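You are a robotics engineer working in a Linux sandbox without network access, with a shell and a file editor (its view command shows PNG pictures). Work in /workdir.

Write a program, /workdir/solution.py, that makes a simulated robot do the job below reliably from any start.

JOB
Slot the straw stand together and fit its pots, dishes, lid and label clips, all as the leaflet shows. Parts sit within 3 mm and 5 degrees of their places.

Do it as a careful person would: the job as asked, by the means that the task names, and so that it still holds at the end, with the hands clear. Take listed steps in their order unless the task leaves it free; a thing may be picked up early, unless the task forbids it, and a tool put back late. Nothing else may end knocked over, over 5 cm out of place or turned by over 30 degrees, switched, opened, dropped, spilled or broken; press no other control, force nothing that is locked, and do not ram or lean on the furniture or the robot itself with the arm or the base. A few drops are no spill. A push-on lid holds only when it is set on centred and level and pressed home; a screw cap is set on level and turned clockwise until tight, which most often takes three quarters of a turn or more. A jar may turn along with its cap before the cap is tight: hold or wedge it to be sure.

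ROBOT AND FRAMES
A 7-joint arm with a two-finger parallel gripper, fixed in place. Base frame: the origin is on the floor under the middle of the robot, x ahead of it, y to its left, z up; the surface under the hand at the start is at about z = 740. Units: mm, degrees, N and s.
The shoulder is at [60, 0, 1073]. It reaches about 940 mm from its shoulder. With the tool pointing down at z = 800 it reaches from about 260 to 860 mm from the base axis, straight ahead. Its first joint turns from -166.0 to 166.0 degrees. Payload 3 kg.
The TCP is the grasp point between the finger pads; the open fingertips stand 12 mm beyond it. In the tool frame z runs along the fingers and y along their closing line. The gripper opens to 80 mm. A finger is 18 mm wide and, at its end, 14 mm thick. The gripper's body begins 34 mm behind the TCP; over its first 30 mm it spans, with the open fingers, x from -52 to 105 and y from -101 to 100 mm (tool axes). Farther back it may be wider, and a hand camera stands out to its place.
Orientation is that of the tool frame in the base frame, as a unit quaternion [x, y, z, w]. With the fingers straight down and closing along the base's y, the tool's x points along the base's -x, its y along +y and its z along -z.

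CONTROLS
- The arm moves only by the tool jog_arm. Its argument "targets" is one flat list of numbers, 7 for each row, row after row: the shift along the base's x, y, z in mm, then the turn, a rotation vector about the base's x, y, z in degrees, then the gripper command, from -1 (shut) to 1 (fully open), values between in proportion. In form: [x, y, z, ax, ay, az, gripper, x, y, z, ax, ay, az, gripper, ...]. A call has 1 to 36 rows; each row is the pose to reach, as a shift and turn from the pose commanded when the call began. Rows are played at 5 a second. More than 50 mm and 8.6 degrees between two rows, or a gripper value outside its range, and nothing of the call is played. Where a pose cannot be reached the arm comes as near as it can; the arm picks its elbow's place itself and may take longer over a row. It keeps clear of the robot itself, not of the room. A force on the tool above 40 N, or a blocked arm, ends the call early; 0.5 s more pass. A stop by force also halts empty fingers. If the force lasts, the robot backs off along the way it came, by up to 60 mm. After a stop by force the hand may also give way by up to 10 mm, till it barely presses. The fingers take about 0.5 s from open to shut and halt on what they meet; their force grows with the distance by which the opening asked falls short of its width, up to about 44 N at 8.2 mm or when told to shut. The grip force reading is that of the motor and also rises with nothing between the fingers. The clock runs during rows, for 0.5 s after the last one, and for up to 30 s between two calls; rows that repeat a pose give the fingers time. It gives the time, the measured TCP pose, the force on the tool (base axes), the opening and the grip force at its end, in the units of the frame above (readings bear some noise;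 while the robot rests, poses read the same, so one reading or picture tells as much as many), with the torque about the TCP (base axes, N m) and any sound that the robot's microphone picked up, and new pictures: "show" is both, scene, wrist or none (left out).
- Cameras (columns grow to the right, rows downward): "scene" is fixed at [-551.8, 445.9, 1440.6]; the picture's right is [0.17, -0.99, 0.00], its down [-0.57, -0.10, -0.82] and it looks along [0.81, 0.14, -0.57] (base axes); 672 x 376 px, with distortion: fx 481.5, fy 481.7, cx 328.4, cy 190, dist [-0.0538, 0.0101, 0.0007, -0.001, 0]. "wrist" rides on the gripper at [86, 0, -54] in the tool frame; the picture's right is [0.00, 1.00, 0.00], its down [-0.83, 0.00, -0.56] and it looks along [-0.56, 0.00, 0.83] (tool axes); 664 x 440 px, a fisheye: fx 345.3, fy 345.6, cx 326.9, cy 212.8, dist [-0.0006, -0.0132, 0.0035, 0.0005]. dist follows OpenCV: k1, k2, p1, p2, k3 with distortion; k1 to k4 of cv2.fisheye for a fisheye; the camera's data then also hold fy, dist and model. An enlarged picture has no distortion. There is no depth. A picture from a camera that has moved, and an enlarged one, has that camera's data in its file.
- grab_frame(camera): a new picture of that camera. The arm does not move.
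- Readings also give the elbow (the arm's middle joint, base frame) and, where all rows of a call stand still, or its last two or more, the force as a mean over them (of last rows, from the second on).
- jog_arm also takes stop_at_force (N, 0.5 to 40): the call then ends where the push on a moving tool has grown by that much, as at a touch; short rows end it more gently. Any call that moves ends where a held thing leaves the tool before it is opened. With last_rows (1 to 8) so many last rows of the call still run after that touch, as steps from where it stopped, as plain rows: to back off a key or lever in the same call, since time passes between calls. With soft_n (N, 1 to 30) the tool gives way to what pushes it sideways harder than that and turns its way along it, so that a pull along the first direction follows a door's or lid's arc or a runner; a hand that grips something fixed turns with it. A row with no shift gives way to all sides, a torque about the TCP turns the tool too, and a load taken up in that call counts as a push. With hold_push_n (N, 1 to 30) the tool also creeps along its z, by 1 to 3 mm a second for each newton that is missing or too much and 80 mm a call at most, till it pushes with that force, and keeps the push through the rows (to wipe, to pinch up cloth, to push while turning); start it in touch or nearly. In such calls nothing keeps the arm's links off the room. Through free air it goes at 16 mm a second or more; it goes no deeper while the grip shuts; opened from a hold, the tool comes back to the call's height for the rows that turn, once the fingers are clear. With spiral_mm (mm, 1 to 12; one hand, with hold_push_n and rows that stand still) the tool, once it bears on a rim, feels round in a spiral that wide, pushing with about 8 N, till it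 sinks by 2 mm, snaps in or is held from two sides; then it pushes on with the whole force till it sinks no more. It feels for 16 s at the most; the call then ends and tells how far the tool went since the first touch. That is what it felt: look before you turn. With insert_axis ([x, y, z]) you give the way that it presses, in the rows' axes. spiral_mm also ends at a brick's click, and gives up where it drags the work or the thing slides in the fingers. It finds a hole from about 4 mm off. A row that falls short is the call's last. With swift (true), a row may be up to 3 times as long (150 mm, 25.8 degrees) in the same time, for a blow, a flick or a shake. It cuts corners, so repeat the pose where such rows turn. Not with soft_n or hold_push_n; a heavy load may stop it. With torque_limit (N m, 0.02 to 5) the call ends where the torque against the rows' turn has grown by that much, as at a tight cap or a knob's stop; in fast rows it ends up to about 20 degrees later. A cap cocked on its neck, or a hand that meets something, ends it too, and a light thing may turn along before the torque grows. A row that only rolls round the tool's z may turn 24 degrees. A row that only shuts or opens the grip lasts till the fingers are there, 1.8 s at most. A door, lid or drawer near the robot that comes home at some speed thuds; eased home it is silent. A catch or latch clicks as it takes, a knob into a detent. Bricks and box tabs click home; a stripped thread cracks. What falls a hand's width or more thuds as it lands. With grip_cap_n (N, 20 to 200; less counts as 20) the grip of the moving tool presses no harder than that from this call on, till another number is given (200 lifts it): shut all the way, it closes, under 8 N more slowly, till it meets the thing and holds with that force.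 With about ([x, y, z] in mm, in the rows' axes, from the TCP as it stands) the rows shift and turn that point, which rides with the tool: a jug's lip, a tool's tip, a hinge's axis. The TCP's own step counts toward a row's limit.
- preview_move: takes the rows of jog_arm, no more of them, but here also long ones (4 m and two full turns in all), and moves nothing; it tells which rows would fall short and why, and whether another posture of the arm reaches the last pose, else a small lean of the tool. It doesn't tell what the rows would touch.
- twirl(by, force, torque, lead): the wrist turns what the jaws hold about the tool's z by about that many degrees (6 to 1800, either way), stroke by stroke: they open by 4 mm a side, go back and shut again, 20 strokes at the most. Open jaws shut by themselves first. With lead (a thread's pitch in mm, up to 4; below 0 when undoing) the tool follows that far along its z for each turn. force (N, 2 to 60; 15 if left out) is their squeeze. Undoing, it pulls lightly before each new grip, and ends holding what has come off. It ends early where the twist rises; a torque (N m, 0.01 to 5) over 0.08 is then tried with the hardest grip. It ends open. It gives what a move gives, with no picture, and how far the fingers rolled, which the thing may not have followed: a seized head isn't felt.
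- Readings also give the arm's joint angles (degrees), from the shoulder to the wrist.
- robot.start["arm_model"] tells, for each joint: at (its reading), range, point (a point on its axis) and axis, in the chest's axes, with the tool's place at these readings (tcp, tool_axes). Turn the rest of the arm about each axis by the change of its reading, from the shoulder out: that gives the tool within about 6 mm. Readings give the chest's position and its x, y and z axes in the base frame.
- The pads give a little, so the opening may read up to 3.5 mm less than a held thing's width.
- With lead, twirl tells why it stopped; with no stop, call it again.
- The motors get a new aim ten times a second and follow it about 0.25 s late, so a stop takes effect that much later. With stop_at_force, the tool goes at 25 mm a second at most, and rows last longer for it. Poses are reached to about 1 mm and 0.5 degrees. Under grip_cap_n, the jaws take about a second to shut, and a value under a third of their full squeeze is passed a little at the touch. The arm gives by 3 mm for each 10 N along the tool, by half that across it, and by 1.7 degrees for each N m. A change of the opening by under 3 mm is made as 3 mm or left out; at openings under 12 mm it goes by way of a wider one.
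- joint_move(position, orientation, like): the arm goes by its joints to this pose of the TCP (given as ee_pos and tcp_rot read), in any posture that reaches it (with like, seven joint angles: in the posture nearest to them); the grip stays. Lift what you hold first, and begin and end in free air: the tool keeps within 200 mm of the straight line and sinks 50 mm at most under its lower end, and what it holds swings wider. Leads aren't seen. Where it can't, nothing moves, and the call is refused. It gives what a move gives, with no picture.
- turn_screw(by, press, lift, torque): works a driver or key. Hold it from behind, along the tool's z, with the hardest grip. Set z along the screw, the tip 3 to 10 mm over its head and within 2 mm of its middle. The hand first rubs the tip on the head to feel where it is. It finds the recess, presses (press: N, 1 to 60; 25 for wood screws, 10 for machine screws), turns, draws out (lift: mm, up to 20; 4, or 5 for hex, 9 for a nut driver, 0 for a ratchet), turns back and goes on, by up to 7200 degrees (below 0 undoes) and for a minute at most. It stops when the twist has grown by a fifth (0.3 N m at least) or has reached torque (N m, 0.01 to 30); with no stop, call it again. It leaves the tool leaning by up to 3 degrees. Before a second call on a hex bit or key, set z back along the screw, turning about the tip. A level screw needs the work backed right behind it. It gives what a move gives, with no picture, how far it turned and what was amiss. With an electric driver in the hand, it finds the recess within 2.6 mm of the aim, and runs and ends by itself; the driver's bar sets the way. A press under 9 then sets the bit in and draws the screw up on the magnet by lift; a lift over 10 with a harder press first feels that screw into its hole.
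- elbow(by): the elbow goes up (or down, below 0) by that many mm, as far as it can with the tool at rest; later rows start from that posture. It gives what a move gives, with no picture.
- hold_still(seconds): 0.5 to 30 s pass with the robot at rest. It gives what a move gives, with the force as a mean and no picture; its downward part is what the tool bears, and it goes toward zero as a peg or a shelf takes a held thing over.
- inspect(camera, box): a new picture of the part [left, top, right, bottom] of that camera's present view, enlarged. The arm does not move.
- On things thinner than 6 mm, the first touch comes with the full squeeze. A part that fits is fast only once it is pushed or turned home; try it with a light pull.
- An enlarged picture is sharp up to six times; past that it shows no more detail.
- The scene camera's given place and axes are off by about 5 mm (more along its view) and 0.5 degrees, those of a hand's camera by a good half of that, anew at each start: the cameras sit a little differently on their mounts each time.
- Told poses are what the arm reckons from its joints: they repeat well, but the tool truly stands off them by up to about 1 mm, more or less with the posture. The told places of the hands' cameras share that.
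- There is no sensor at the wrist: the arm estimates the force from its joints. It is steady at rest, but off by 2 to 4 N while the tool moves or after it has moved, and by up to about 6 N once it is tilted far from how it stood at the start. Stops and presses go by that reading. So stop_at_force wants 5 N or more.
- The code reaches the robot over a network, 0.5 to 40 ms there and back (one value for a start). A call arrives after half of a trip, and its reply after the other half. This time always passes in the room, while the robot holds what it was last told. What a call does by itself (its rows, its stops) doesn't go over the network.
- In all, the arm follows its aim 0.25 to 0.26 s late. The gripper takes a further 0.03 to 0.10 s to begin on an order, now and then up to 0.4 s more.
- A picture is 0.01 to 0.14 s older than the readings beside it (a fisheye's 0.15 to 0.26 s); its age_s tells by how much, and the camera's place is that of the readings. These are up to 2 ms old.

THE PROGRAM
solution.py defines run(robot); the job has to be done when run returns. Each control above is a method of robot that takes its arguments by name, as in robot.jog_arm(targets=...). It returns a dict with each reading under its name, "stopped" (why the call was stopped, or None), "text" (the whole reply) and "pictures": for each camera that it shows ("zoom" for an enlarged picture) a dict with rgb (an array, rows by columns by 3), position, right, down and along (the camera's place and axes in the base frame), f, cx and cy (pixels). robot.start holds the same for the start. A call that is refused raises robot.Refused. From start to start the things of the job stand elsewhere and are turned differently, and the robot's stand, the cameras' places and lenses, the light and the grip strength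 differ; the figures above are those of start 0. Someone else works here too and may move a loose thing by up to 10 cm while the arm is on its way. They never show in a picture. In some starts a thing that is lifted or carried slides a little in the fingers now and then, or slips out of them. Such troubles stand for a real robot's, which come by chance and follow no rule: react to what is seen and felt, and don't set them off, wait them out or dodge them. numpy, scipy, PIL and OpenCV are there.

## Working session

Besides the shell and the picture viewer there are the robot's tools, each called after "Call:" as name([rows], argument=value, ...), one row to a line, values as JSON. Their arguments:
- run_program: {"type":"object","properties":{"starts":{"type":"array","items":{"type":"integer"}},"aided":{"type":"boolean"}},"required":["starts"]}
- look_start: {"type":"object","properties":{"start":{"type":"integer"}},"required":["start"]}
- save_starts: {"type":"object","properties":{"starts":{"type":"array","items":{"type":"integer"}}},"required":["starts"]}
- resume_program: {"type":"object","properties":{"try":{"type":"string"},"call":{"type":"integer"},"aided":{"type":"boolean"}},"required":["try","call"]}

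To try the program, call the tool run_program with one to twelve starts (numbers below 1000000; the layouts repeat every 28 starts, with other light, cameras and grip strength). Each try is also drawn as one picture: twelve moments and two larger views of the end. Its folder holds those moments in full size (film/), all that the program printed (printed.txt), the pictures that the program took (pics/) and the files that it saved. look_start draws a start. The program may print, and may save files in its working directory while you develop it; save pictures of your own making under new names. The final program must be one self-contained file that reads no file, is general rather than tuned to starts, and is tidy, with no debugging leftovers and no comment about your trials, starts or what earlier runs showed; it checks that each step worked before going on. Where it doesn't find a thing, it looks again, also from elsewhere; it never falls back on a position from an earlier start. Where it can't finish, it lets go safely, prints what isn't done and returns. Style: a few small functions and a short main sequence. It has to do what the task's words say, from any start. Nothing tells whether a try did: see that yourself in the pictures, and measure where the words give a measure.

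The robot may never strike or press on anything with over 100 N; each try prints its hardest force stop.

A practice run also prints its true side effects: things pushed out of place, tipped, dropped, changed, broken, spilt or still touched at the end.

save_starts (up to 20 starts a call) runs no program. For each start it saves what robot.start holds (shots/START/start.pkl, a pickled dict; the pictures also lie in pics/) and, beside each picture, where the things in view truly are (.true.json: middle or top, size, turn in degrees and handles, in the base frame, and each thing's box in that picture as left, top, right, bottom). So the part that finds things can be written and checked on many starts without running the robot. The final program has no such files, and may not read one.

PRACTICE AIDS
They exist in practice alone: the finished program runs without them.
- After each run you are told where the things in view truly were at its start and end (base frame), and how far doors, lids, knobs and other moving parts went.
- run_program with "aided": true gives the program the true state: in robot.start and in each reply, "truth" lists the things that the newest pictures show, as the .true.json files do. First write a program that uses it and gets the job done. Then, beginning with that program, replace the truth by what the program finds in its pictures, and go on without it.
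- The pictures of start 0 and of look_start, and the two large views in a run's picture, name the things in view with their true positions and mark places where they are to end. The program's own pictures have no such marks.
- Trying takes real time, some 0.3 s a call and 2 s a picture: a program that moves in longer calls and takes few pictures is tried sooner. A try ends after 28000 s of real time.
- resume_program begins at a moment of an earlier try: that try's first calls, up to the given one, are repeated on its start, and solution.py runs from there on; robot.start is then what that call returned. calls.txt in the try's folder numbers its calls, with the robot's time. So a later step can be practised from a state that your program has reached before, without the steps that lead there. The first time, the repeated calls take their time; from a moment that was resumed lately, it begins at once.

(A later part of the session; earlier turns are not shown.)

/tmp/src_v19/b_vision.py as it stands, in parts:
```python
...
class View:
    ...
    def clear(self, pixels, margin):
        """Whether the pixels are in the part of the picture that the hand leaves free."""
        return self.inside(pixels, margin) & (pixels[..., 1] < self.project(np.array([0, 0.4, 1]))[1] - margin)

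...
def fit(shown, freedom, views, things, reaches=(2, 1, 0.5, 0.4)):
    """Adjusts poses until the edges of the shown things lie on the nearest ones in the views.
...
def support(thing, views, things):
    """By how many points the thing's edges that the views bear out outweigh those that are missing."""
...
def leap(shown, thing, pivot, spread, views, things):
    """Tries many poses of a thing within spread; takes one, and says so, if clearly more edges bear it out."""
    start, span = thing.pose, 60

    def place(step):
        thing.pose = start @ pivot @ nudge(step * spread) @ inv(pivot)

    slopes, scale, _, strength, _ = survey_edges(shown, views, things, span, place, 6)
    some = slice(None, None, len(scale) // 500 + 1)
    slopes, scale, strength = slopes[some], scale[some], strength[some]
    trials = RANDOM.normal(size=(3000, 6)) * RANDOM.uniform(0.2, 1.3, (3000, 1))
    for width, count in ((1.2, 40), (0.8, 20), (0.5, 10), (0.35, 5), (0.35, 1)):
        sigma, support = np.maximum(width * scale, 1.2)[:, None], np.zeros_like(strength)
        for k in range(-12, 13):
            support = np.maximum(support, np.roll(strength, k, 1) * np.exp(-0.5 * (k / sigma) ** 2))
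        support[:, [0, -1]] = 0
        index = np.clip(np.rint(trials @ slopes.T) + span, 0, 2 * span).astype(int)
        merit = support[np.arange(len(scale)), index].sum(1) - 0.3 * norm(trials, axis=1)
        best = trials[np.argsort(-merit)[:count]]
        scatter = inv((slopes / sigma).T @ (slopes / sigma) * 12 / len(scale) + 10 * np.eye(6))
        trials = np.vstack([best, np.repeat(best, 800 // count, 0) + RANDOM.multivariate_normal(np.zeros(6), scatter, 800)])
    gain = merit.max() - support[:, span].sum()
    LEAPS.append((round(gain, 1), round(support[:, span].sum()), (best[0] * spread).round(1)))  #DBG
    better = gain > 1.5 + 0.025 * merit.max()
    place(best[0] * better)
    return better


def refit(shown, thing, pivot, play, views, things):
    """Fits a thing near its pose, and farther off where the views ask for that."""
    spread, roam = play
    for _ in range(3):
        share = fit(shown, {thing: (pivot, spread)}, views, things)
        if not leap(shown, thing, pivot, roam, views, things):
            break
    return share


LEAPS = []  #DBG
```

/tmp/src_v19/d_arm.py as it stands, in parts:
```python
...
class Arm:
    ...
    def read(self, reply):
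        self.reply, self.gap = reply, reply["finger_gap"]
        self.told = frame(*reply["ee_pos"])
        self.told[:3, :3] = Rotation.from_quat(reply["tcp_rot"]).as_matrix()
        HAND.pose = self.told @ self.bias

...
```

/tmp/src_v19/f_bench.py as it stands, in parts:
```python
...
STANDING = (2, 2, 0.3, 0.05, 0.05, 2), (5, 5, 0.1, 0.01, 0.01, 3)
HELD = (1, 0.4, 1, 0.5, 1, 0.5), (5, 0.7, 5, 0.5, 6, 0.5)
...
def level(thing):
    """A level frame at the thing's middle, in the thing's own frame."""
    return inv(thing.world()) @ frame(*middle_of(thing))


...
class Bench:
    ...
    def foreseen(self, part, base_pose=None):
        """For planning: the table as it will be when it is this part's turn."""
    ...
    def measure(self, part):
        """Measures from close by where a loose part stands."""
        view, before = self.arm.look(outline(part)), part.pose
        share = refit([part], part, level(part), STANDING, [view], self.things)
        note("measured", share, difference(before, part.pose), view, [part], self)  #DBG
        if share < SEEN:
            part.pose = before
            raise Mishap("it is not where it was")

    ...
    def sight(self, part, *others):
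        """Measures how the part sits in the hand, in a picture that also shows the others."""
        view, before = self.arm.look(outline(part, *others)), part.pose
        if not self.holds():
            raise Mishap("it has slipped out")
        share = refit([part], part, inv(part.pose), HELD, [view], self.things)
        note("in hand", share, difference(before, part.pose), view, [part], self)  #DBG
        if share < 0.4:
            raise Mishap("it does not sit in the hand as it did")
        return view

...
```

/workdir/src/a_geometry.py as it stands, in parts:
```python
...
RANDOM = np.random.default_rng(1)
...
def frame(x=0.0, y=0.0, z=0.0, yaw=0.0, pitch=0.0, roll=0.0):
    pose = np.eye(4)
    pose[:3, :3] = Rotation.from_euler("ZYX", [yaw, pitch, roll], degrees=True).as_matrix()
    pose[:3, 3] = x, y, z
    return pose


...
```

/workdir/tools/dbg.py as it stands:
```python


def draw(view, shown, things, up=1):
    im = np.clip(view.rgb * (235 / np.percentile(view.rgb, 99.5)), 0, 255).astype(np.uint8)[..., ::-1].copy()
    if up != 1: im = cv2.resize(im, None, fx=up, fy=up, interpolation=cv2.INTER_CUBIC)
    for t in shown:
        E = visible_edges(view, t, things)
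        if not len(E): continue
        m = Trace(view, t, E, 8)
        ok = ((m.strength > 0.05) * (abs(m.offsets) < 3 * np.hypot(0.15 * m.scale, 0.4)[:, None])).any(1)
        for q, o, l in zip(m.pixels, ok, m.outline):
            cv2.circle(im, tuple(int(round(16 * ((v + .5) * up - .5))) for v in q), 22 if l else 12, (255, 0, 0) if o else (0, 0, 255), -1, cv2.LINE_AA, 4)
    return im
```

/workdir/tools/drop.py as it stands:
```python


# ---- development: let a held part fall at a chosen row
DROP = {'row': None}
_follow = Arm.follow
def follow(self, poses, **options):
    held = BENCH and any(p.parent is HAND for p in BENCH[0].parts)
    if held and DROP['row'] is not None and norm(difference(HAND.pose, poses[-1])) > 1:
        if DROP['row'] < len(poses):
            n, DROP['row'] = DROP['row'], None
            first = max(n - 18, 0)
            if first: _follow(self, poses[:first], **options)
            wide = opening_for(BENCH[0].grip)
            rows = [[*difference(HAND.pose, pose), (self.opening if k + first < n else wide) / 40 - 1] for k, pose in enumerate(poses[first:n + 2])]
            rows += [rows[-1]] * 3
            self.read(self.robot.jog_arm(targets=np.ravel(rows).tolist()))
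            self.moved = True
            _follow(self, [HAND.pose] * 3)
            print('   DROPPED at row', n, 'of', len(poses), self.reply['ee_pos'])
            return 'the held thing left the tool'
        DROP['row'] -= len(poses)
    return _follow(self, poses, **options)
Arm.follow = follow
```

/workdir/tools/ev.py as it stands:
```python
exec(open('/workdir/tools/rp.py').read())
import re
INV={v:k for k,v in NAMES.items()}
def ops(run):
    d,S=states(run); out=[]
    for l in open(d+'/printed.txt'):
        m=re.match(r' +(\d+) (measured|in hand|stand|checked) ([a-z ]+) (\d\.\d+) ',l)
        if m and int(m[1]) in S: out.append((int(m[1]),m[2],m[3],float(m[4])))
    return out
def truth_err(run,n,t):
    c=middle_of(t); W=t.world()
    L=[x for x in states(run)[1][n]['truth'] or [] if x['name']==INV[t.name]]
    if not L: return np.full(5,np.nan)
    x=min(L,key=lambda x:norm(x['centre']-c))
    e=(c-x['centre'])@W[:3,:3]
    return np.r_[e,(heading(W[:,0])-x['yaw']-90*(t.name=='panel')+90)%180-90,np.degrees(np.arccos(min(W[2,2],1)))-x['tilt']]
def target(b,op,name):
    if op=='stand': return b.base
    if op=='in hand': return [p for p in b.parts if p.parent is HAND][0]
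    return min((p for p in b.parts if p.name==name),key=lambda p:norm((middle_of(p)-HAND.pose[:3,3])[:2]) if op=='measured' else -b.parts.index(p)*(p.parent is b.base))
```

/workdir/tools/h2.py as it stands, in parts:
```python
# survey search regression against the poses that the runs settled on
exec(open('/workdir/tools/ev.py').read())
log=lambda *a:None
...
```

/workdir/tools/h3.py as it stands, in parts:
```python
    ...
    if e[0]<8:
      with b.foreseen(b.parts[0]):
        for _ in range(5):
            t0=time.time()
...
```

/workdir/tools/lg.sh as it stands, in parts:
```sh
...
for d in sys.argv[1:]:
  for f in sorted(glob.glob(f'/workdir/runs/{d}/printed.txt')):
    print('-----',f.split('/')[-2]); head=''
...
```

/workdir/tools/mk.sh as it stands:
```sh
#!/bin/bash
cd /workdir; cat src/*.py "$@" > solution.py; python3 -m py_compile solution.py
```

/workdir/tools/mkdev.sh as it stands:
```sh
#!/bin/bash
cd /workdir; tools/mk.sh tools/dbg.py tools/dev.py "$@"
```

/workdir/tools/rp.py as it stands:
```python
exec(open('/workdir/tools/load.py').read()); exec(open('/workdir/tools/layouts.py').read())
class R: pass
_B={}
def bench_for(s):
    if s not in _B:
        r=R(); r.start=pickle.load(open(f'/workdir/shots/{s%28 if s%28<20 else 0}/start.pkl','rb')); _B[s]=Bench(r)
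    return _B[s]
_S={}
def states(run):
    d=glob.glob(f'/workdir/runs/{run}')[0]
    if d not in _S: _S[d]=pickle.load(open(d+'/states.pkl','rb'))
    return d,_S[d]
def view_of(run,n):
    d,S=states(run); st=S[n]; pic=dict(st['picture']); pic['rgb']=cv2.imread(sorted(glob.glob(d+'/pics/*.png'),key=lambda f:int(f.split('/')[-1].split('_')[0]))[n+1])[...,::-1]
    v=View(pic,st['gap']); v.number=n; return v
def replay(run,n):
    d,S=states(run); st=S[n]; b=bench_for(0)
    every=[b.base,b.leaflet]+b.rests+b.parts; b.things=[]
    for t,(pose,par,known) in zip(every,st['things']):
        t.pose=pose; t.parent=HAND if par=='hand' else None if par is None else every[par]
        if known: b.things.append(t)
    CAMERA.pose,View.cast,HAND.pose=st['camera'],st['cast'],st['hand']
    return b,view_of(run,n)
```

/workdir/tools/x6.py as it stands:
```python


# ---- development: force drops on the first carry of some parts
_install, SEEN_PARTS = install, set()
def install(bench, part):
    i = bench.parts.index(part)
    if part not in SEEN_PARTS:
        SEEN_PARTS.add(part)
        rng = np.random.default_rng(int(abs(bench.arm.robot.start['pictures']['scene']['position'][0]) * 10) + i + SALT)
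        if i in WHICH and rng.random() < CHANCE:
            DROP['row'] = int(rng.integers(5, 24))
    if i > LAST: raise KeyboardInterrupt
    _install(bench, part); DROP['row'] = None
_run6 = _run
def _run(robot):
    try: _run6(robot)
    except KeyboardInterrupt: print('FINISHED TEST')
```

```bash
cd /workdir && grep -v "^ *pose\|refresh\|leaflet" runs/020_start62/printed.txt | sed 's/; the commanded pose is now the measured one//; s/  */ /g; s/ j \[[^]]*\]//' | cut -c1-160 | awk '/ 28 located/,/ 4[3-4] checked/'; echo ...;  grep -v "^ *pose\|refresh\|leaflet" runs/020_start62/printed.txt | sed 's/; the commanded pose is now the measured one//; s/  */ /g; s/ j \[[^]]*\]//' | cut -c1-160 | awk '/ 7[5-6] in hand/,/does not go in/'
```

```text
 28 located panel 1.00 [561.46 160.02 789.45 0.06] t=214
 == panel fit 0.3 8 [18. 0. 66.] 0 [544. 17. 805. 163. 0. 5.] [611. 44. 814. 185. 0. 5.]
 30 measured panel 1.00 [-0.42 -0.38 -0.05 0.01 -0. 0.18] t=220
 gripped [-1. 0. 0. 0.1 -0.2 -0.2] F [1.5, 0.4, -0.9] gap 8.1 
 EVENT call 111 t=228 stopped in row 14: the held thing left the tool ['heard: thud'] [497.8, 424.7, 965.2] gap 0.0
panel: stopped in row 14: the held thing left the tool
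 TRUTH panel off [25. 96. 10.] at [494.0, 438.0, 808.0] yaw -33.0 tilt 0 believed 0 pic 31
 38 located panel 0.99 [493.67 437.61 807.49 0.14] t=272
 == panel fit 3.0 8 [12. 0. 66.] 0 [628. 45. 824. 11. -0. -0.] [604. 44. 814. 5. -0. 0.]
 40 measured panel 1.00 [-0.46 0.21 -0.01 -0. 0. 0.03] t=282
 gripped [ 0.6 0. -1. -0.1 0.1 0.4] F [1.4, -0.6, 0.1] gap 8.1 
 TRUTH panel held off [ 1. -0. -24.] at [487.0, 411.0, 924.0] yaw -41.0 tilt 4 believed 4 pic 41
 41 in hand panel 1.00 [-0.17 0.42 24.78 0.24 0.56 0.19] t=290
 41 stand base 0.99 [-0.12 0.17 0.36 0.13] t=290
 42 in hand panel 0.97 [ 0.24 -0.14 -0.21 0.06 0.09 0.05] t=293
 42 stand base 1.00 [-0.01 -0.02 -0.22 -0.02] t=293
 lowered [-0.55 -1.11 -0.76 0.17 -0.09 0.17] F [3.2, 0.5, 0.3] gap 7.0 stopped in row 21:
 43 stand base 0.93 [-0.43 -0.56 0.25 0.27] t=304
 43 checked panel 0.99 [-0.04 -0.41 -0.62 -0.1 0.04 0.01] t=304
...
 75 in hand low board 0.99 [ 1.06 0.37 -0.18 0.09 0.64 0.01] t=570
 set down [ 0.19 0.48 -1.3 0.5 -0.13 0.03] F [0.4, -0.6, 3.0] gap 8.1 stopped in row 9: 
 TRUTH low board off [-20. -0. 0.] at [620.0, 160.0, 758.0] yaw 90.0 tilt 0 believed 0 pic 76
 == low board fit 5.8 8 [40. 0. 36.] 0 [568. 10. 776. 80. -0. -0.] [564. 31. 793. 109. -0. -0.]
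 77 measured low board 0.88 [-0.52 0.92 0.03 0. -0. 0.17] t=589
 gripped [0.3 0. 0.2 0. 0.4 0.1] F [1.2, -0.6, 1.0] gap 7.0 
 TRUTH low board held off [-20. 1. -0.] at [500.0, 326.0, 920.0] yaw 140.0 tilt 1 believed 0 pic 78
 78 in hand low board 0.81 [0.36 0.64 0.45 0.02 0.18 0.11] t=598
 78 stand base 0.96 [-0.53 -0.52 0.19 -0.02] t=598
 TRUTH low board held off [-20. 1. 0.] at [500.0, 327.0, 818.0] yaw 139.0 tilt 1 believed 1 pic 79
 79 in hand low board 0.91 [-0.41 -0.02 -0.34 0.01 -0.26 0.08] t=601
 79 stand base 0.98 [-0.1 0.36 0.32 -0.1 ] t=601
 lowered [-0.02 0.9 35.33 0.13 0.05 0.16] F [0.4, -0.5, 0.2] gap 7.0 stopped in row 6: 
 80 in hand low board 0.92 [-11.07 0.57 -0.81 -0.99 -0.62 0.05] t=606
 80 stand base 0.94 [ 0.21 -0.22 -0.16 -0.02] t=606
 TRUTH low board held off [-9. 1. -0.] at [508.0, 320.0, 817.0] yaw 139.0 tilt 2 believed 1 pic 81
 81 in hand low board 0.87 [-0.19 -0.07 -0.01 0.09 -0.01 0.01] t=609
 81 stand base 0.94 [-0.08 -0. 0. 0.06] t=609
 lowered [ 0.95 -0.48 35.33 0.17 0.14 0.21] F [1.5, 0.1, -0.4] gap 7.0 stopped in row 6: 
 82 in hand low board 0.91 [-0.4 0.02 -0.12 0.08 -0.1 -0.1 ] t=614
 82 stand base 0.88 [ 0.13 -0.09 -0.01 0.02] t=614
 lowered [-0.79 -0.11 34.75 0.03 0.33 -0.14] F [0.5, -0.1, 1.1] gap 7.0 stopped in row 7: 
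low board: it does not go in
```

```bash
cd /workdir && cat > tools/e9.py <<'P'
# regression of the close fits against the truth; optional disturbance along the part's x
exec(open('/workdir/tools/ev.py').read())
note=lambda *a:None
shift=float(sys.argv[2]); bad=0; total=0; t0=time.time(); rng=np.random.default_rng(0)
for d in sorted(glob.glob('/workdir/runs/'+sys.argv[1])):
    run=d.split('/')[-1]
    for n,op,name,share in ops(run):
        if op not in ('measured','in hand') or (len(sys.argv)>3 and sys.argv[3] not in name): continue
        b,v=replay(run,n)
        try: t=target(b,op,name)
        except Exception: continue
        t.pose=t.pose@frame(shift*rng.choice([-1,1])*rng.uniform(0.3,1)); LEAPS.clear()
        s=refit([t],t,inv(t.pose),HELD,[v],b.things) if op=='in hand' else refit([t],t,level(t),STANDING,[v],b.things)
        e=truth_err(run,n,t); total+=1
        if norm(e[:3])>2.6 and not np.isnan(e[0]) or s<share-0.1: bad+=1; print(run,n,op,name,share,round(s,2),e.round(1),[l[0] for l in LEAPS])
print('bad',bad,'of',total,round(time.time()-t0),'s')
P
export OMP_NUM_THREADS=1; (python3 tools/e9.py '020_start6[02]' 0 > /tmp/o1 & python3 tools/e9.py '020_start5*' 25 board > /tmp/o2; wait); cat /tmp/o1 /tmp/o2
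python3 - <<'P'
s=open('/workdir/src/b_vision.py').read()
s=s.replace("start, span = thing.pose, 60","start, span = thing.pose, 100")
s=s.replace("""    trials = RANDOM.normal(size=(3000, 6)) * RANDOM.uniform(0.2, 1.3, (3000, 1))
""","""    along_axes = np.kron(np.linspace(-7, 7, 141)[:, None], np.eye(6))
    trials = np.vstack([along_axes, RANDOM.normal(size=(3000, 6)) * RANDOM.uniform(0.2, 1.3, (3000, 1))])
""")
open('/workdir/src/b_vision.py','w').write(s)
P
(python3 tools/e9.py '020_start6[02]' 0 > /tmp/o1 & python3 tools/e9.py '020_start5*' 25 board > /tmp/o2; wait); cat /tmp/o1 /tmp/o2
```

```text
020_start62 70 measured low board 0.85 0.88 [ 1.8 -2.5 -0.4  0.1 13.2] [np.float64(29.1), np.float64(7.0), np.float64(3.7)]
020_start62 75 in hand low board 0.99 0.99 [19.1  0.   0.4  0.   0. ] [np.float64(0.1)]
020_start62 77 measured low board 0.88 0.88 [20.2 -0.6  0.  -0.   0. ] [np.float64(0.2)]
020_start62 78 in hand low board 0.81 0.81 [20.2 -1.2 -0.1 -0.4 -0.4] [np.float64(1.5)]
020_start62 79 in hand low board 0.91 0.91 [19.3 -0.9  0.3 -0.  -1. ] [np.float64(2.3)]
020_start62 80 in hand low board 0.92 0.91 [ 4.9 -1.4  1.7 -0.6  1. ] [np.float64(3.8), np.float64(2.8), np.float64(1.6)]
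020_start62 81 in hand low board 0.87 0.87 [ 8.8 -1.3  0.5 -0.1 -1.6] [np.float64(0.3)]
020_start62 82 in hand low board 0.91 0.91 [ 8.6 -1.2  1.3 -0.5 -1.3] [np.float64(2.6)]
bad 8 of 59 4 s
020_start58 47 measured tall board 1.0 0.96 [12.6 -0.5  0.   0.2  0. ] [np.float64(0.3)]
020_start58 62 measured medium board 0.98 0.56 [22.2 -0.2  0.3  0.2  0.7] [np.float64(0.8)]
020_start58 65 measured medium board 1.0 0.95 [ 21.8   2.3  -2.7 -84.9  -0. ] [np.float64(8.0), np.float64(-0.0)]
020_start58 66 in hand medium board 0.97 0.96 [ 8.8  0.4 -0.7  0.1  0. ] [np.float64(1.4)]
020_start58 69 in hand medium board 0.98 0.88 [20.9  1.  -0.2  0.3  0. ] [np.float64(1.8)]
020_start58 70 in hand medium board 0.98 0.9 [22.9  0.9 -0.9  0.4  0.4] [np.float64(1.0)]
020_start58 73 measured low board 1.0 0.91 [-19.3  -0.9  -0.   -0.5   0. ] [np.float64(0.3)]
020_start58 74 in hand low board 1.0 0.81 [-17.4   0.   -2.2   0.5   6.8] [np.float64(5.1), np.float64(2.3)]
020_start58 75 in hand low board 0.99 0.91 [-7.4  0.6  2.4  0.3 -2.4] [np.float64(1.6)]
020_start59 50 measured tall board 1.0 0.85 [-21.6   0.   -0.    0.6   0. ] [np.float64(0.1)]
020_start59 60 measured tall board 1.0 0.87 [-20.3   0.1   0.1   0.6   0.2] [np.float64(0.1)]
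020_start59 61 in hand tall board 1.0 0.6 [-0.8  1.3  0.7  0.6  0.9] [np.float64(2.3), np.float64(5.8), np.float64(10.5)]
020_start59 62 in hand tall board 1.0 0.44 [14.3  2.2 14.  -0.2  3.6] [np.float64(14.6), np.float64(1.7)]
020_start59 65 measured medium board 1.0 0.88 [18.9  0.3 -0.1 -0.3  0. ] [np.float64(0.2)]
020_start59 66 in hand medium board 1.0 0.82 [19.  -1.4 -0.5  0.7  0. ] [np.float64(1.9)]
020_start59 67 in hand medium board 1.0 0.9 [13.6 -0.7 -0.1  0.2  0. ] [np.float64(-0.0)]
020_start59 70 measured low board 1.0 0.94 [ 9.3  0.2 -0.1 -0.2  0. ] [np.float64(1.0)]
020_start59 71 in hand low board 1.0 1.0 [16.1 -0.9 -0.9 -0.   0. ] [np.float64(1.3)]
020_start59 72 in hand low board 1.0 0.94 [13.4 -1.   0.1  0.4  0. ] [np.float64(0.2)]
bad 19 of 24 2 s
020_start62 75 in hand low board 0.99 0.99 [19.1  0.   0.4  0.   0. ] [np.float64(0.2)]
020_start62 77 measured low board 0.88 0.88 [20.2 -0.6  0.  -0.   0. ] [np.float64(0.3)]
020_start62 78 in hand low board 0.81 0.85 [37.5 -1.2 -3.2 -0.8  4.9] [np.float64(2.9), np.float64(3.8), np.float64(1.3)]
020_start62 79 in hand low board 0.91 0.91 [19.3 -0.9  0.3 -0.  -1. ] [np.float64(2.4)]
020_start62 80 in hand low board 0.92 0.87 [ 8.9 -1.4  0.5 -0.6  0.2] [np.float64(4.0), np.float64(0.8)]
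020_start62 81 in hand low board 0.87 0.87 [ 8.8 -1.3  0.5 -0.1 -1.6] [np.float64(-0.2)]
020_start62 82 in hand low board 0.91 0.91 [ 8.6 -1.2  1.3 -0.5 -1.3] [np.float64(2.6)]
bad 7 of 59 4 s
020_start58 47 measured tall board 1.0 0.96 [12.6 -0.5  0.   0.2  0. ] [np.float64(0.7)]
020_start58 62 measured medium board 0.98 0.56 [22.2 -0.2  0.3  0.2  0.7] [np.float64(0.5)]
020_start58 65 measured medium board 1.0 0.95 [ 21.8   2.3  -2.7 -84.9  -0. ] [np.float64(8.0), np.float64(0.0)]
020_start58 66 in hand medium board 0.97 0.96 [ 8.8  0.4 -0.7  0.1  0. ] [np.float64(2.2)]
020_start58 69 in hand medium board 0.98 0.88 [20.9  1.  -0.2  0.3  0. ] [np.float64(1.9)]
020_start58 70 in hand medium board 0.98 0.9 [22.9  0.9 -0.9  0.4  0.4] [np.float64(1.9)]
020_start58 73 measured low board 1.0 0.91 [-19.3  -0.9  -0.   -0.5   0. ] [np.float64(0.1)]
020_start58 74 in hand low board 1.0 0.81 [-17.4   0.   -2.2   0.5   6.8] [np.float64(5.1), np.float64(2.4)]
020_start58 75 in hand low board 0.99 0.91 [-7.4  0.6  2.4  0.3 -2.4] [np.float64(1.8)]
020_start59 50 measured tall board 1.0 0.85 [-21.6   0.   -0.    0.6   0. ] [np.float64(0.0)]
020_start59 60 measured tall board 1.0 0.87 [-20.3   0.1   0.1   0.6   0.2] [np.float64(0.1)]
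020_start59 61 in hand tall board 1.0 0.82 [-0.7  1.   0.7  0.5  0.7] [np.float64(2.4), np.float64(5.6), np.float64(9.6)]
020_start59 62 in hand tall board 1.0 0.9 [-5.   1.   7.   0.6  4.5] [np.float64(19.7), np.float64(6.1), np.float64(0.4)]
020_start59 65 measured medium board 1.0 0.88 [18.9  0.3 -0.1 -0.3  0. ] [np.float64(0.8)]
020_start59 66 in hand medium board 1.0 0.82 [19.  -1.4 -0.5  0.7  0. ] [np.float64(1.9)]
020_start59 67 in hand medium board 1.0 0.9 [13.6 -0.7 -0.1  0.2  0. ] [np.float64(0.0)]
020_start59 70 measured low board 1.0 0.94 [ 9.3  0.2 -0.1 -0.2  0. ] [np.float64(0.3)]
020_start59 71 in hand low board 1.0 1.0 [16.1 -0.9 -0.9 -0.   0. ] [np.float64(1.4)]
020_start59 72 in hand low board 1.0 0.94 [13.4 -1.   0.1  0.4  0. ] [np.float64(0.1)]
bad 19 of 24 2 s
```

```bash
cd /workdir && python3 - <<'P'
s=open('/workdir/src/b_vision.py').read()
a=s.index('def refit(')
s=s[:a]+'''def slide(thing, views, things):
    """Tries the thing at other places along its length; takes one, and says so, if it is clearly borne out better."""
    start, merits = thing.pose, {}
    for shift in np.arange(-36, 37, 1.5):
        thing.pose = start @ frame(shift)
        merits[shift] = support(thing, views, things) - SLIDE * bool(shift) - abs(shift) / 10
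    best = max(merits, key=merits.get)
    LEAPS.append((round(merits[best] - merits[0], 1), best))  #DBG
    thing.pose = start @ frame(best)
    return best != 0


def refit(shown, thing, pivot, play, views, things):
    """Fits a thing near its pose, and farther off where the views ask for that."""
    spread, roam = play
    for _ in range(4):
        share = fit(shown, {thing: (pivot, spread)}, views, things)
        if not leap(shown, thing, pivot, roam, views, things) and not ("board" in thing.name and slide(thing, views, things)):
            break
    return share


SLIDE = 4
LEAPS = []  #DBG
'''
open('/workdir/src/b_vision.py','w').write(s)
s=open('/workdir/tools/e9.py').read()
s=s.replace("[l[0] for l in LEAPS]","[float(l[0]) if len(l)==3 else '%.0f@%.0f'%l for l in LEAPS]")
open('/workdir/tools/e9.py','w').write(s)
P
export OMP_NUM_THREADS=1; (python3 tools/e9.py '0[12][69]_*' 0 board > /tmp/o1 & python3 tools/e9.py '020_start*' 25 board > /tmp/o2; wait); cat /tmp/o1 /tmp/o2
```

```text
016_start36 44 measured low board 0.63 0.61 [ 5.2  0.3 25.4  0.1  0.1] [-0.1, '4@6', -0.1, '9@2', -0.1, '9@2', -0.1, '9@2']
016_start36 46 measured low board 0.57 0.55 [ 2.2 -1.2 25.4  0.2  0.1] [0.8, '10@8', -0.2, '11@-2', 0.4, '10@2', 0.1, '11@-2']
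016_start36 48 measured low board 0.61 0.61 [-1.3  0.2 25.4  0.   0.1] [0.3, '0@0']
016_start36 50 measured low board 0.54 0.53 [-5.1 -1.7 25.4 -0.1  0.1] [1.8, '2@-3', 1.8, '0@0']
016_start36 62 measured low board 0.53 0.56 [-6.6 -1.9 25.4 -0.1  0.1] [2.1, '5@-3', 1.0, '2@-2', 1.2, '2@-2', 1.1, '2@-2']
bad 5 of 106 19 s
020_start58 65 measured medium board 1.0 0.99 [  8.2   2.3  -2.2 -78.7  -0. ] [8.2, 0.2, '4@-14', 1.7, '0@0']
020_start58 74 in hand low board 1.0 0.85 [-23.1  -0.1  -2.5   0.5   6.6] [5.0, 1.9, '2@-6', 2.4, '0@0']
020_start60 35 in hand tall board 1.0 0.98 [-0.1  0.7  8.8 -0.3  1.2] [19.9, 13.5, 5.7, 0.6, '0@0']
020_start60 63 measured low board 1.0 0.1 [-58.1  -0.4  -0.7  -1.1   0. ] [0.3, '9@-28', 1.4, '0@-8', 0.8, '0@0']
020_start60 64 in hand low board 0.9 0.15 [-20.3  -0.2  -0.3   0.5   0.8] [2.2, 0.1, '0@0']
020_start61 52 in hand tall board 1.0 0.99 [-0.4  0.1  5.   0.2  0. ] [26.6, 2.2, '2@-2', 2.7, '0@0']
020_start61 62 in hand low board 1.0 0.92 [ 6.2 -1.   0.6 -0.3 -1.5] [1.2, '8@-12', 2.2, '0@0']
020_start62 55 measured medium board 1.0 1.0 [-5.7 -0.1  0.2 -0.4  0. ] [9.8, 0.3, '0@0']
020_start62 56 in hand medium board 0.96 1.0 [-2.4 -1.2  0.4 -0.4  0. ] [0.8, '7@-18', 1.6, '0@0']
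020_start62 57 in hand medium board 1.0 0.96 [21.4 -0.8 -0.2 -0.4 -1. ] [1.9, '0@0']
020_start62 78 in hand low board 0.81 0.87 [37.6 -1.  -2.9 -0.9  3.6] [4.4, 3.7, 0.6, '0@0']
020_start62 80 in hand low board 0.92 0.99 [-4.8 -1.4 -0.3 -0.5 -0.3] [0.2, '0@0']
020_start62 81 in hand low board 0.87 0.94 [15.1 -1.3  0.5 -0.1 -1.6] [1.3, '12@-18', 1.1, '0@0']
020_start62 93 in hand low board 1.0 1.0 [-20.9   0.5  -0.4   0.2  -1. ] [1.3, '6@-4', 0.9, '0@0']
020_start64 66 in hand low board 1.0 1.0 [-12.2  -0.2  -0.5   0.2   0. ] [0.0, '0@0']
020_start64 69 in hand low board 1.0 0.97 [ 0.2 -1.4 -3.5  0.1  2.9] [8.7, 1.2, '0@0']
bad 16 of 86 24 s
```

```bash
cd /workdir && python3 - <<'P'
def sub(f,a,b):
    s=open(f).read(); assert s.count(a)==1,(f,a,s.count(a)); open(f,'w').write(s.replace(a,b))
sub('src/b_vision.py','''    for _ in range(4):
        share = fit(shown, {thing: (pivot, spread)}, views, things)
        if not leap(shown, thing, pivot, roam, views, things) and not ("board" in thing.name and slide(thing, views, things)):
            break
    return share


SLIDE = 4
''','''    for _ in range(3):
        share = fit(shown, {thing: (pivot, spread)}, views, things)
        if not leap(shown, thing, pivot, roam, views, things):
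            break
    return share


def refit_loose(part, pivot, play, view, things):
    """Fits a part anew that may also have slid; a board's long edges don't show that."""
    for _ in range(3):
        share = refit([part], part, pivot, play, [view], things)
        if "board" not in part.name or not slide(part, [view], things):
            break
    return share


''')
sub('src/b_vision.py','- SLIDE * bool(shift)','- 4 * bool(shift)')
sub('src/f_bench.py','refit([part], part, level(part), STANDING, [view], self.things)','refit_loose(part, level(part), STANDING, view, self.things)')
sub('src/f_bench.py','refit([part], part, inv(part.pose), HELD, [view], self.things)','refit_loose(part, inv(part.pose), HELD, view, self.things)')
sub('tools/e9.py',"refit([t],t,inv(t.pose),HELD,[v],b.things) if op=='in hand' else refit([t],t,level(t),STANDING,[v],b.things)","refit_loose(t,inv(t.pose),HELD,v,b.things) if op=='in hand' else refit_loose(t,level(t),STANDING,v,b.things)")
sub('tools/h3.py',"with b.foreseen(b.parts[0]):","with b.foreseen(b.parts[0]):\n        b.things=[t for t in b.things if t.pose is not None]")
P
export OMP_NUM_THREADS=1; (timeout 570 python3 tools/h3.py '[1,2,3,4,6,7,8,9,13,14,15,16,19,20,21,24,25,27,28]' & timeout 570 python3 tools/h3.py '[29,30,34,35,36,38,39,40,41,44,45,46,49,50,51,52,56,57,58]'; wait) | sort -n | sed 's/ share / /; s/ err / /'
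```

```text
1 yellow clip tilt 90 0.84 2,2 9s: | z1.0 c16 w61 32>60 1s | fit c0 w15 0>0 0s
2 lid tilt 0 0.86 2,3 9s: | fit c4 w17 7>10 0s
3 dish tilt 89 0.92 2,-0 10s: | z0.0 c13 w73 19>20 13s | z1.0 c21 w73 30>60 10s | fit c5 w40 20>20 0s
4 green pot tilt 89 0.84 2,1 10s: | z1.0 c9 w40 60>30 1s | fit c1 w40 0>0 0s
6 lid tilt 0 0.88 1,8 10s: | fit c2 w17 8>0 0s
7 dish tilt 89 0.90 2,-1 8s: | z1.0 c27 w73 18>70 16s | fit c2 w36 nan>0 0s
8 dish tilt 0 0.98 1,1 10s: | fit c2 w36 1>0 0s
9 yellow pot tilt 89 0.90 1,1 11s: | fit c14 w52 40>50 0s
13 lid tilt 0 0.89 2,4 8s: | fit c2 w17 4>0 0s
14 green pot tilt 89 0.83 2,0 10s: | fit c12 w3 59>30 0s
15 dish tilt 0 0.87 1,1 10s: | fit c3 w3 1>0 0s
16 yellow pot tilt 0 0.79 2,1 11s: | fit c1 w40 1>0 0s
19 dish tilt 180 0.74 4,-12 8s: | z0.0 c14 w34 41>50 13s | z1.0 c22 w34 30>60 12s | fit c5 w40 20>20 0s
20 dish tilt 0 0.93 1,1 9s: | fit c5 w40 20>20 0s
21 yellow pot tilt 0 0.91 1,0 11s: | fit c1 w40 0>0 0s
24 dish tilt 89 0.76 3,0 7s: | z1.0 c22 w73 29>60 12s | fit c2 w36 0>0 0s
25 dish tilt 0 0.97 0,1 10s: | fit c2 w36 1>0 0s
27 dish tilt 89 0.92 1,-2 9s: | z0.0 c13 w73 17>20 15s | z1.0 c20 w3 55>35 12s | fit c5 w40 20>20 0s
28 green pot tilt 89 0.39 292,-86 7s:
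29 green clip tilt 0 0.77 1,0 7s: | fit c0 w15 0>0 0s
30 lid tilt 0 0.89 4,5 9s: | fit c3 w17 0>5 0s
34 dish tilt 0 0.94 1,1 11s: | fit c2 w36 1>0 0s
35 yellow clip tilt 0 0.84 2,0 8s: | fit c1 w15 10>10 0s
36 green pot tilt 61 0.81 2,-1 11s: | fit c5 w52 46>15 0s
38 dish tilt 89 0.93 0,1 8s: | z0.0 c14 w73 1>0 13s | z1.0 c21 w73 50>40 24s | fit c5 w40 20>20 0s
39 yellow pot tilt 0 0.92 0,0 11s: | fit c1 w40 0>0 0s
40 lid tilt 0 0.88 2,5 9s: | fit c2 w17 5>0 0s
41 green clip tilt 0 0.65 234,90 5s:
44 green clip tilt 0 0.95 1,0 8s: | fit c0 w15 0>0 0s
45 dish tilt 0 0.48 206,85 6s:
46 green pot tilt 0 0.65 2,0 12s: | fit c1 w40 0>0 0s
49 lid tilt 0 0.90 2,2 8s: | fit c2 w17 2>0 0s
50 dish tilt 0 0.84 1,1 10s: | fit c5 w40 19>20 0s
51 yellow clip tilt 0 0.73 9,133 6s:
52 yellow pot tilt 0 0.75 2,1 10s: | fit c1 w40 1>0 0s
56 green pot tilt 0 0.77 2,0 11s: | fit c1 w40 0>0 0s
57 yellow pot tilt 89 0.93 2,-0 11s: | z0.0 c12 w73 2>0 3s | fit c7 w40 60>30 0s
58 dish tilt 89 0.86 3,-1 7s: | fit c14 w3 53>35 0s/workdir/tools/h3.py:31: RuntimeWarning: invalid value encountered in arccos
  L=lambda T:np.degrees(np.arccos(-T[2,2]))
```

```bash
cd /workdir && cat > /tmp/cfg.py <<'P'
WHICH, CHANCE, SALT, LAST = range(6, 13), 0.45, 0, 20
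P
tools/mkdev.sh tools/drop.py tools/x6.py /tmp/cfg.py
```

```text
(no output)
```

Call:
run_program(starts=[63,65,66,67,68,69], aided=true)

```text
start 63: the program ran to its end; ended at 770 s after 429 calls; force stops 0; side effects: none; picture: runs/021_start63/film.png
truly, at the start (base frame, mm): stand base middle [597.0, 344.0, 749.0], turned 139.0 degrees; cross panel middle [389.0, 538.0, 798.0], turned -42.0 degrees; low slotted board middle [744.0, 97.0, 766.0], turned -52.0 degrees; cross panel middle [427.0, 503.0, 798.0], turned -42.0 degrees; medium slotted board middle [785.0, 129.0, 781.0], turned -52.0 degrees; cross panel middle [465.0, 468.0, 798.0], turned -42.0 degrees; tall slotted board middle [825.0, 161.0, 808.0], turned -52.0 degrees; green straw pot middle [266.0, 471.0, 790.0], turned -87.0 degrees; sugar dish middle [451.0, 253.0, 763.0], turned -137.0 degrees; green label clip middle [574.0, 568.0, 757.0], turned -29.0 degrees; yellow straw pot middle [453.0, 654.0, 790.0], turned -139.0 degrees; sugar dish middle [845.0, 428.0, 763.0], turned -34.0 degrees; yellow label clip middle [387.0, 352.0, 757.0], turned -11.0 degrees; dish lid middle [568.0, 186.0, 754.0], turned 144.0 degrees; panel rest middle [427.0, 503.0, 751.0], turned 48.0 degrees
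truly, at the end (base frame, mm): stand base middle [594.0, 340.0, 749.0], turned 139.0 degrees; cross panel middle [595.0, 340.0, 798.0], turned -41.0 degrees; low slotted board middle [559.0, 300.0, 776.0], turned -41.0 degrees; cross panel middle [531.0, 396.0, 798.0], turned -41.0 degrees; medium slotted board middle [590.0, 334.0, 791.0], turned 139.0 degrees; cross panel middle [658.0, 285.0, 798.0], turned -41.0 degrees; tall slotted board middle [630.0, 381.0, 818.0], turned -41.0 degrees; green straw pot middle [578.0, 385.0, 808.0], turned 139.0 degrees; sugar dish middle [543.0, 345.0, 781.0], turned 139.0 degrees; green label clip middle [599.0, 408.0, 883.0], turned 139.0 degrees; yellow straw pot middle [642.0, 330.0, 808.0], turned 139.0 degrees; sugar dish middle [607.0, 289.0, 781.0], turned 139.0 degrees; yellow label clip middle [660.0, 355.0, 883.0], turned -41.0 degrees; dish lid middle [544.0, 345.0, 811.0], turned 139.0 degrees; panel rest middle [428.0, 502.0, 751.0], turned 48.0 degrees; board rest middle [785.0, 129.0, 751.0], turned -52.0 degrees

start 65: the program ran to its end; ended at 1058 s after 584 calls; force stops 0; side effects: none; picture: runs/021_start65/film.png
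truly, at the start (base frame, mm): stand base middle [823.0, -178.0, 749.0], turned -91.0 degrees; cross panel middle [779.0, 130.0, 798.0], turned -84.0 degrees; low slotted board middle [674.0, -442.0, 766.0], turned -70.0 degrees; cross panel middle [784.0, 79.0, 798.0], turned -84.0 degrees; medium slotted board middle [723.0, -424.0, 781.0], turned -70.0 degrees; cross panel middle [790.0, 27.0, 798.0], turned -84.0 degrees; tall slotted board middle [772.0, -407.0, 808.0], turned -70.0 degrees; green straw pot middle [754.0, 293.0, 790.0], turned -177.0 degrees; sugar dish middle [583.0, -261.0, 763.0], turned -69.0 degrees; green label clip middle [608.0, -86.0, 757.0], turned 56.0 degrees; yellow straw pot middle [620.0, 64.0, 790.0], turned 102.0 degrees; sugar dish middle [589.0, -401.0, 763.0], turned 89.0 degrees; yellow label clip middle [813.0, 212.0, 757.0], turned -65.0 degrees; dish lid middle [661.0, -181.0, 754.0], turned 112.0 degrees; panel rest middle [784.0, 79.0, 751.0], turned 6.0 degrees
truly, at the end (base frame, mm): stand base middle [731.0, -162.0, 749.0], turned -91.0 degrees; cross panel middle [732.0, -162.0, 798.0], turned -91.0 degrees; low slotted board middle [678.0, -161.0, 776.0], turned 89.0 degrees; cross panel middle [733.0, -78.0, 798.0], turned -91.0 degrees; medium slotted board middle [724.0, -162.0, 791.0], turned 89.0 degrees; cross panel middle [730.0, -246.0, 798.0], turned -91.0 degrees; tall slotted board middle [786.0, -163.0, 818.0], turned -91.0 degrees; green straw pot middle [755.0, -120.0, 808.0], turned 89.0 degrees; sugar dish middle [702.0, -119.0, 781.0], turned -91.0 degrees; green label clip middle [786.0, -121.0, 883.0], turned -91.0 degrees; yellow straw pot middle [753.0, -205.0, 808.0], turned 89.0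 degrees; sugar dish middle [700.0, -204.0, 781.0], turned 89.0 degrees; yellow label clip middle [785.0, -205.0, 883.0], turned -91.0 degrees; dish lid middle [702.0, -120.0, 811.0], turned 89.0 degrees; board rest middle [723.0, -424.0, 751.0], turned -70.0 degrees; panel rest middle [784.0, 79.0, 751.0], turned 6.0 degrees

start 66: the program ran to its end; ended at 978 s after 495 calls; force stops 0; side effects: none; picture: runs/021_start66/film.png
truly, at the start (base frame, mm): stand base middle [631.0, 355.0, 749.0], turned -46.0 degrees; cross panel middle [449.0, 565.0, 798.0], turned -50.0 degrees; low slotted board middle [749.0, 48.0, 766.0], turned -39.0 degrees; cross panel middle [483.0, 525.0, 798.0], turned -50.0 degrees; medium slotted board middle [782.0, 88.0, 781.0], turned -39.0 degrees; cross panel middle [516.0, 486.0, 798.0], turned -50.0 degrees; tall slotted board middle [815.0, 129.0, 808.0], turned -39.0 degrees; green straw pot middle [369.0, 389.0, 790.0], turned 153.0 degrees; sugar dish middle [607.0, 176.0, 763.0], turned 93.0 degrees; green label clip middle [492.0, 313.0, 757.0], turned -172.0 degrees; yellow straw pot middle [357.0, 605.0, 790.0], turned 81.0 degrees; sugar dish middle [732.0, 467.0, 763.0], turned -68.0 degrees; yellow label clip middle [331.0, 698.0, 757.0], turned -116.0 degrees; dish lid middle [652.0, 529.0, 754.0], turned -24.0 degrees; board rest middle [782.0, 88.0, 751.0], turned -39.0 degrees
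truly, at the end (base frame, mm): stand base middle [626.0, 350.0, 749.0], turned -46.0 degrees; cross panel middle [626.0, 351.0, 798.0], turned 134.0 degrees; low slotted board middle [665.0, 388.0, 776.0], turned 134.0 degrees; cross panel middle [685.0, 290.0, 798.0], turned 134.0 degrees; medium slotted board middle [632.0, 356.0, 791.0], turned 134.0 degrees; cross panel middle [567.0, 411.0, 798.0], turned 134.0 degrees; tall slotted board middle [587.0, 313.0, 818.0], turned 134.0 degrees; green straw pot middle [639.0, 304.0, 808.0], turned 135.0 degrees; sugar dish middle [679.0, 343.0, 781.0], turned -46.0 degrees; green label clip middle [618.0, 282.0, 883.0], turned 134.0 degrees; yellow straw pot middle [581.0, 365.0, 808.0], turned 135.0 degrees; sugar dish middle [620.0, 403.0, 781.0], turned 134.0 degrees; yellow label clip middle [558.0, 343.0, 883.0], turned -46.0 degrees; dish lid middle [679.0, 344.0, 811.0], turned -46.0 degrees; panel rest middle [484.0, 525.0, 751.0], turned 39.0 degrees

start 67: the program ran to its end; ended at 919 s after 505 calls; force stops 1, the hardest at 40 N; side effects: none; picture: runs/021_start67/film.png
truly, at the start (base frame, mm): stand base middle [619.0, 269.0, 749.0], turned 6.0 degrees; cross panel middle [400.0, 450.0, 798.0], turned -35.0 degrees; low slotted board middle [726.0, 16.0, 766.0], turned -51.0 degrees; cross panel middle [442.0, 419.0, 798.0], turned -35.0 degrees; medium slotted board middle [767.0, 49.0, 781.0], turned -51.0 degrees; cross panel middle [485.0, 389.0, 798.0], turned -35.0 degrees; tall slotted board middle [807.0, 82.0, 808.0], turned -51.0 degrees; green straw pot middle [311.0, 269.0, 790.0], turned -24.0 degrees; sugar dish middle [531.0, 21.0, 763.0],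 turned 169.0 degrees; green label clip middle [403.0, 566.0, 757.0], turned -128.0 degrees; yellow straw pot middle [235.0, 451.0, 790.0], turned 157.0 degrees; sugar dish middle [658.0, -57.0, 763.0], turned -157.0 degrees; yellow label clip middle [298.0, 687.0, 757.0], turned 133.0 degrees; dish lid middle [414.0, 152.0, 754.0], turned 30.0 degrees; panel rest middle [442.0, 419.0, 751.0], turned 55.0 degrees
truly, at the end (base frame, mm): stand base middle [619.0, 265.0, 749.0], turned 6.0 degrees; cross panel middle [620.0, 266.0, 798.0], turned 6.0 degrees; low slotted board middle [625.0, 212.0, 776.0], turned 6.0 degrees; cross panel middle [536.0, 257.0, 798.0], turned 6.0 degrees; medium slotted board middle [621.0, 258.0, 791.0], turned 6.0 degrees; cross panel middle [703.0, 275.0, 798.0], turned 6.0 degrees; tall slotted board middle [614.0, 319.0, 818.0], turned 6.0 degrees; green straw pot middle [575.0, 285.0, 808.0], turned 6.0 degrees; sugar dish middle [665.0, 239.0, 781.0], turned -174.0 degrees; green label clip middle [574.0, 315.0, 883.0], turned 6.0 degrees; yellow straw pot middle [659.0, 293.0, 808.0], turned 6.0 degrees; yellow label clip middle [655.0, 324.0, 883.0], turned -174.0 degrees; dish lid middle [582.0, 232.0, 811.0], turned -174.0 degrees; panel rest middle [442.0, 419.0, 751.0], turned 54.0 degrees; board rest middle [767.0, 49.0, 751.0], turned -51.0 degrees

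start 68: the program ran to its end; ended at 953 s after 465 calls; force stops 5, the hardest at 40 N; side effects: none; picture: runs/021_start68/film.png
truly, at the start (base frame, mm): stand base middle [640.0, 228.0, 749.0], turned 57.0 degrees; cross panel middle [355.0, 395.0, 798.0], turned -43.0 degrees; low slotted board middle [745.0, 0.0, 766.0], turned -71.0 degrees; cross panel middle [393.0, 360.0, 798.0], turned -43.0 degrees; medium slotted board middle [794.0, 17.0, 781.0], turned -71.0 degrees; cross panel middle [431.0, 325.0, 798.0], turned -43.0 degrees; tall slotted board middle [843.0, 34.0, 808.0], turned -71.0 degrees; green straw pot middle [433.0, 178.0, 790.0], turned 168.0 degrees; sugar dish middle [618.0, -57.0, 763.0], turned -51.0 degrees; green label clip middle [471.0, 488.0, 757.0], turned -94.0 degrees; yellow straw pot middle [173.0, 405.0, 790.0], turned 134.0 degrees; sugar dish middle [702.0, -171.0, 763.0], turned 141.0 degrees; yellow label clip middle [616.0, 434.0, 757.0], turned 135.0 degrees; dish lid middle [498.0, 70.0, 754.0], turned -49.0 degrees; panel rest middle [393.0, 360.0, 751.0], turned 47.0 degrees
truly, at the end (base frame, mm): stand base middle [637.0, 229.0, 749.0], turned 57.0 degrees; cross panel middle [637.0, 229.0, 798.0], turned -123.0 degrees; low slotted board middle [591.0, 259.0, 776.0], turned -123.0 degrees; cross panel middle [682.0, 300.0, 798.0], turned -123.0 degrees; medium slotted board middle [630.0, 234.0, 791.0], turned -123.0 degrees; cross panel middle [591.0, 159.0, 798.0], turned -123.0 degrees; tall slotted board middle [682.0, 200.0, 818.0], turned 57.0 degrees; green straw pot middle [680.0, 253.0, 808.0], turned 57.0 degrees; sugar dish middle [618.0, -57.0, 763.0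], turned -51.0 degrees; green label clip middle [471.0, 488.0, 757.0], turned -94.0 degrees; yellow straw pot middle [54.0, 425.0, 765.0], turned 63.0 degrees; sugar dish middle [702.0, -171.0, 763.0], turned 141.0 degrees; yellow label clip middle [616.0, 434.0, 757.0], turned 135.0 degrees; dish lid middle [498.0, 70.0, 754.0], turned -49.0 degrees

start 69: the program ran to its end; ended at 609 s after 267 calls; force stops 0; side effects: none; picture: runs/021_start69/film.png
truly, at the start (base frame, mm): stand base middle [634.0, 315.0, 749.0], turned -151.0 degrees; cross panel middle [377.0, 500.0, 798.0], turned -45.0 degrees; low slotted board middle [717.0, 39.0, 766.0], turned -77.0 degrees; cross panel middle [414.0, 463.0, 798.0], turned -45.0 degrees; medium slotted board middle [768.0, 51.0, 781.0], turned -77.0 degrees; cross panel middle [451.0, 426.0, 798.0], turned -45.0 degrees; tall slotted board middle [819.0, 63.0, 808.0], turned -77.0 degrees; green straw pot middle [409.0, 259.0, 790.0], turned 115.0 degrees; sugar dish middle [496.0, 384.0, 763.0], turned 34.0 degrees; green label clip middle [582.0, 477.0, 757.0], turned -138.0 degrees; yellow straw pot middle [258.0, 436.0, 790.0], turned -120.0 degrees; sugar dish middle [584.0, 104.0, 763.0], turned -121.0 degrees; yellow label clip middle [364.0, 349.0, 757.0], turned -20.0 degrees; dish lid middle [497.0, 178.0, 754.0], turned -58.0 degrees; board rest middle [768.0, 51.0, 751.0], turned -77.0 degrees
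truly, at the end (base frame, mm): stand base middle [633.0, 319.0, 749.0], turned -151.0 degrees; cross panel middle [633.0, 318.0, 798.0], turned 29.0 degrees; low slotted board middle [717.0, 39.0, 766.0], turned -77.0 degrees; cross panel middle [453.0, 509.0, 749.0], turned -123.0 degrees; medium slotted board middle [768.0, 51.0, 781.0], turned -77.0 degrees; cross panel middle [388.0, 403.0, 798.0], turned -39.0 degrees; tall slotted board middle [819.0, 63.0, 808.0], turned -77.0 degrees; green straw pot middle [409.0, 259.0, 790.0], turned 115.0 degrees; sugar dish middle [496.0, 384.0, 763.0], turned 34.0 degrees; green label clip middle [582.0, 477.0, 757.0], turned -138.0 degrees; yellow straw pot middle [224.0, 408.0, 790.0], turned -131.0 degrees; sugar dish middle [584.0, 104.0, 763.0], turned -121.0 degrees; yellow label clip middle [356.0, 337.0, 757.0], turned -29.0 degrees; dish lid middle [497.0, 178.0, 754.0], turned -58.0 degrees; panel rest middle [349.0, 437.0, 751.0], turned 52.0 degrees; leaflet middle [623.0, 705.0, 873.0], turned -38.0 degrees
```

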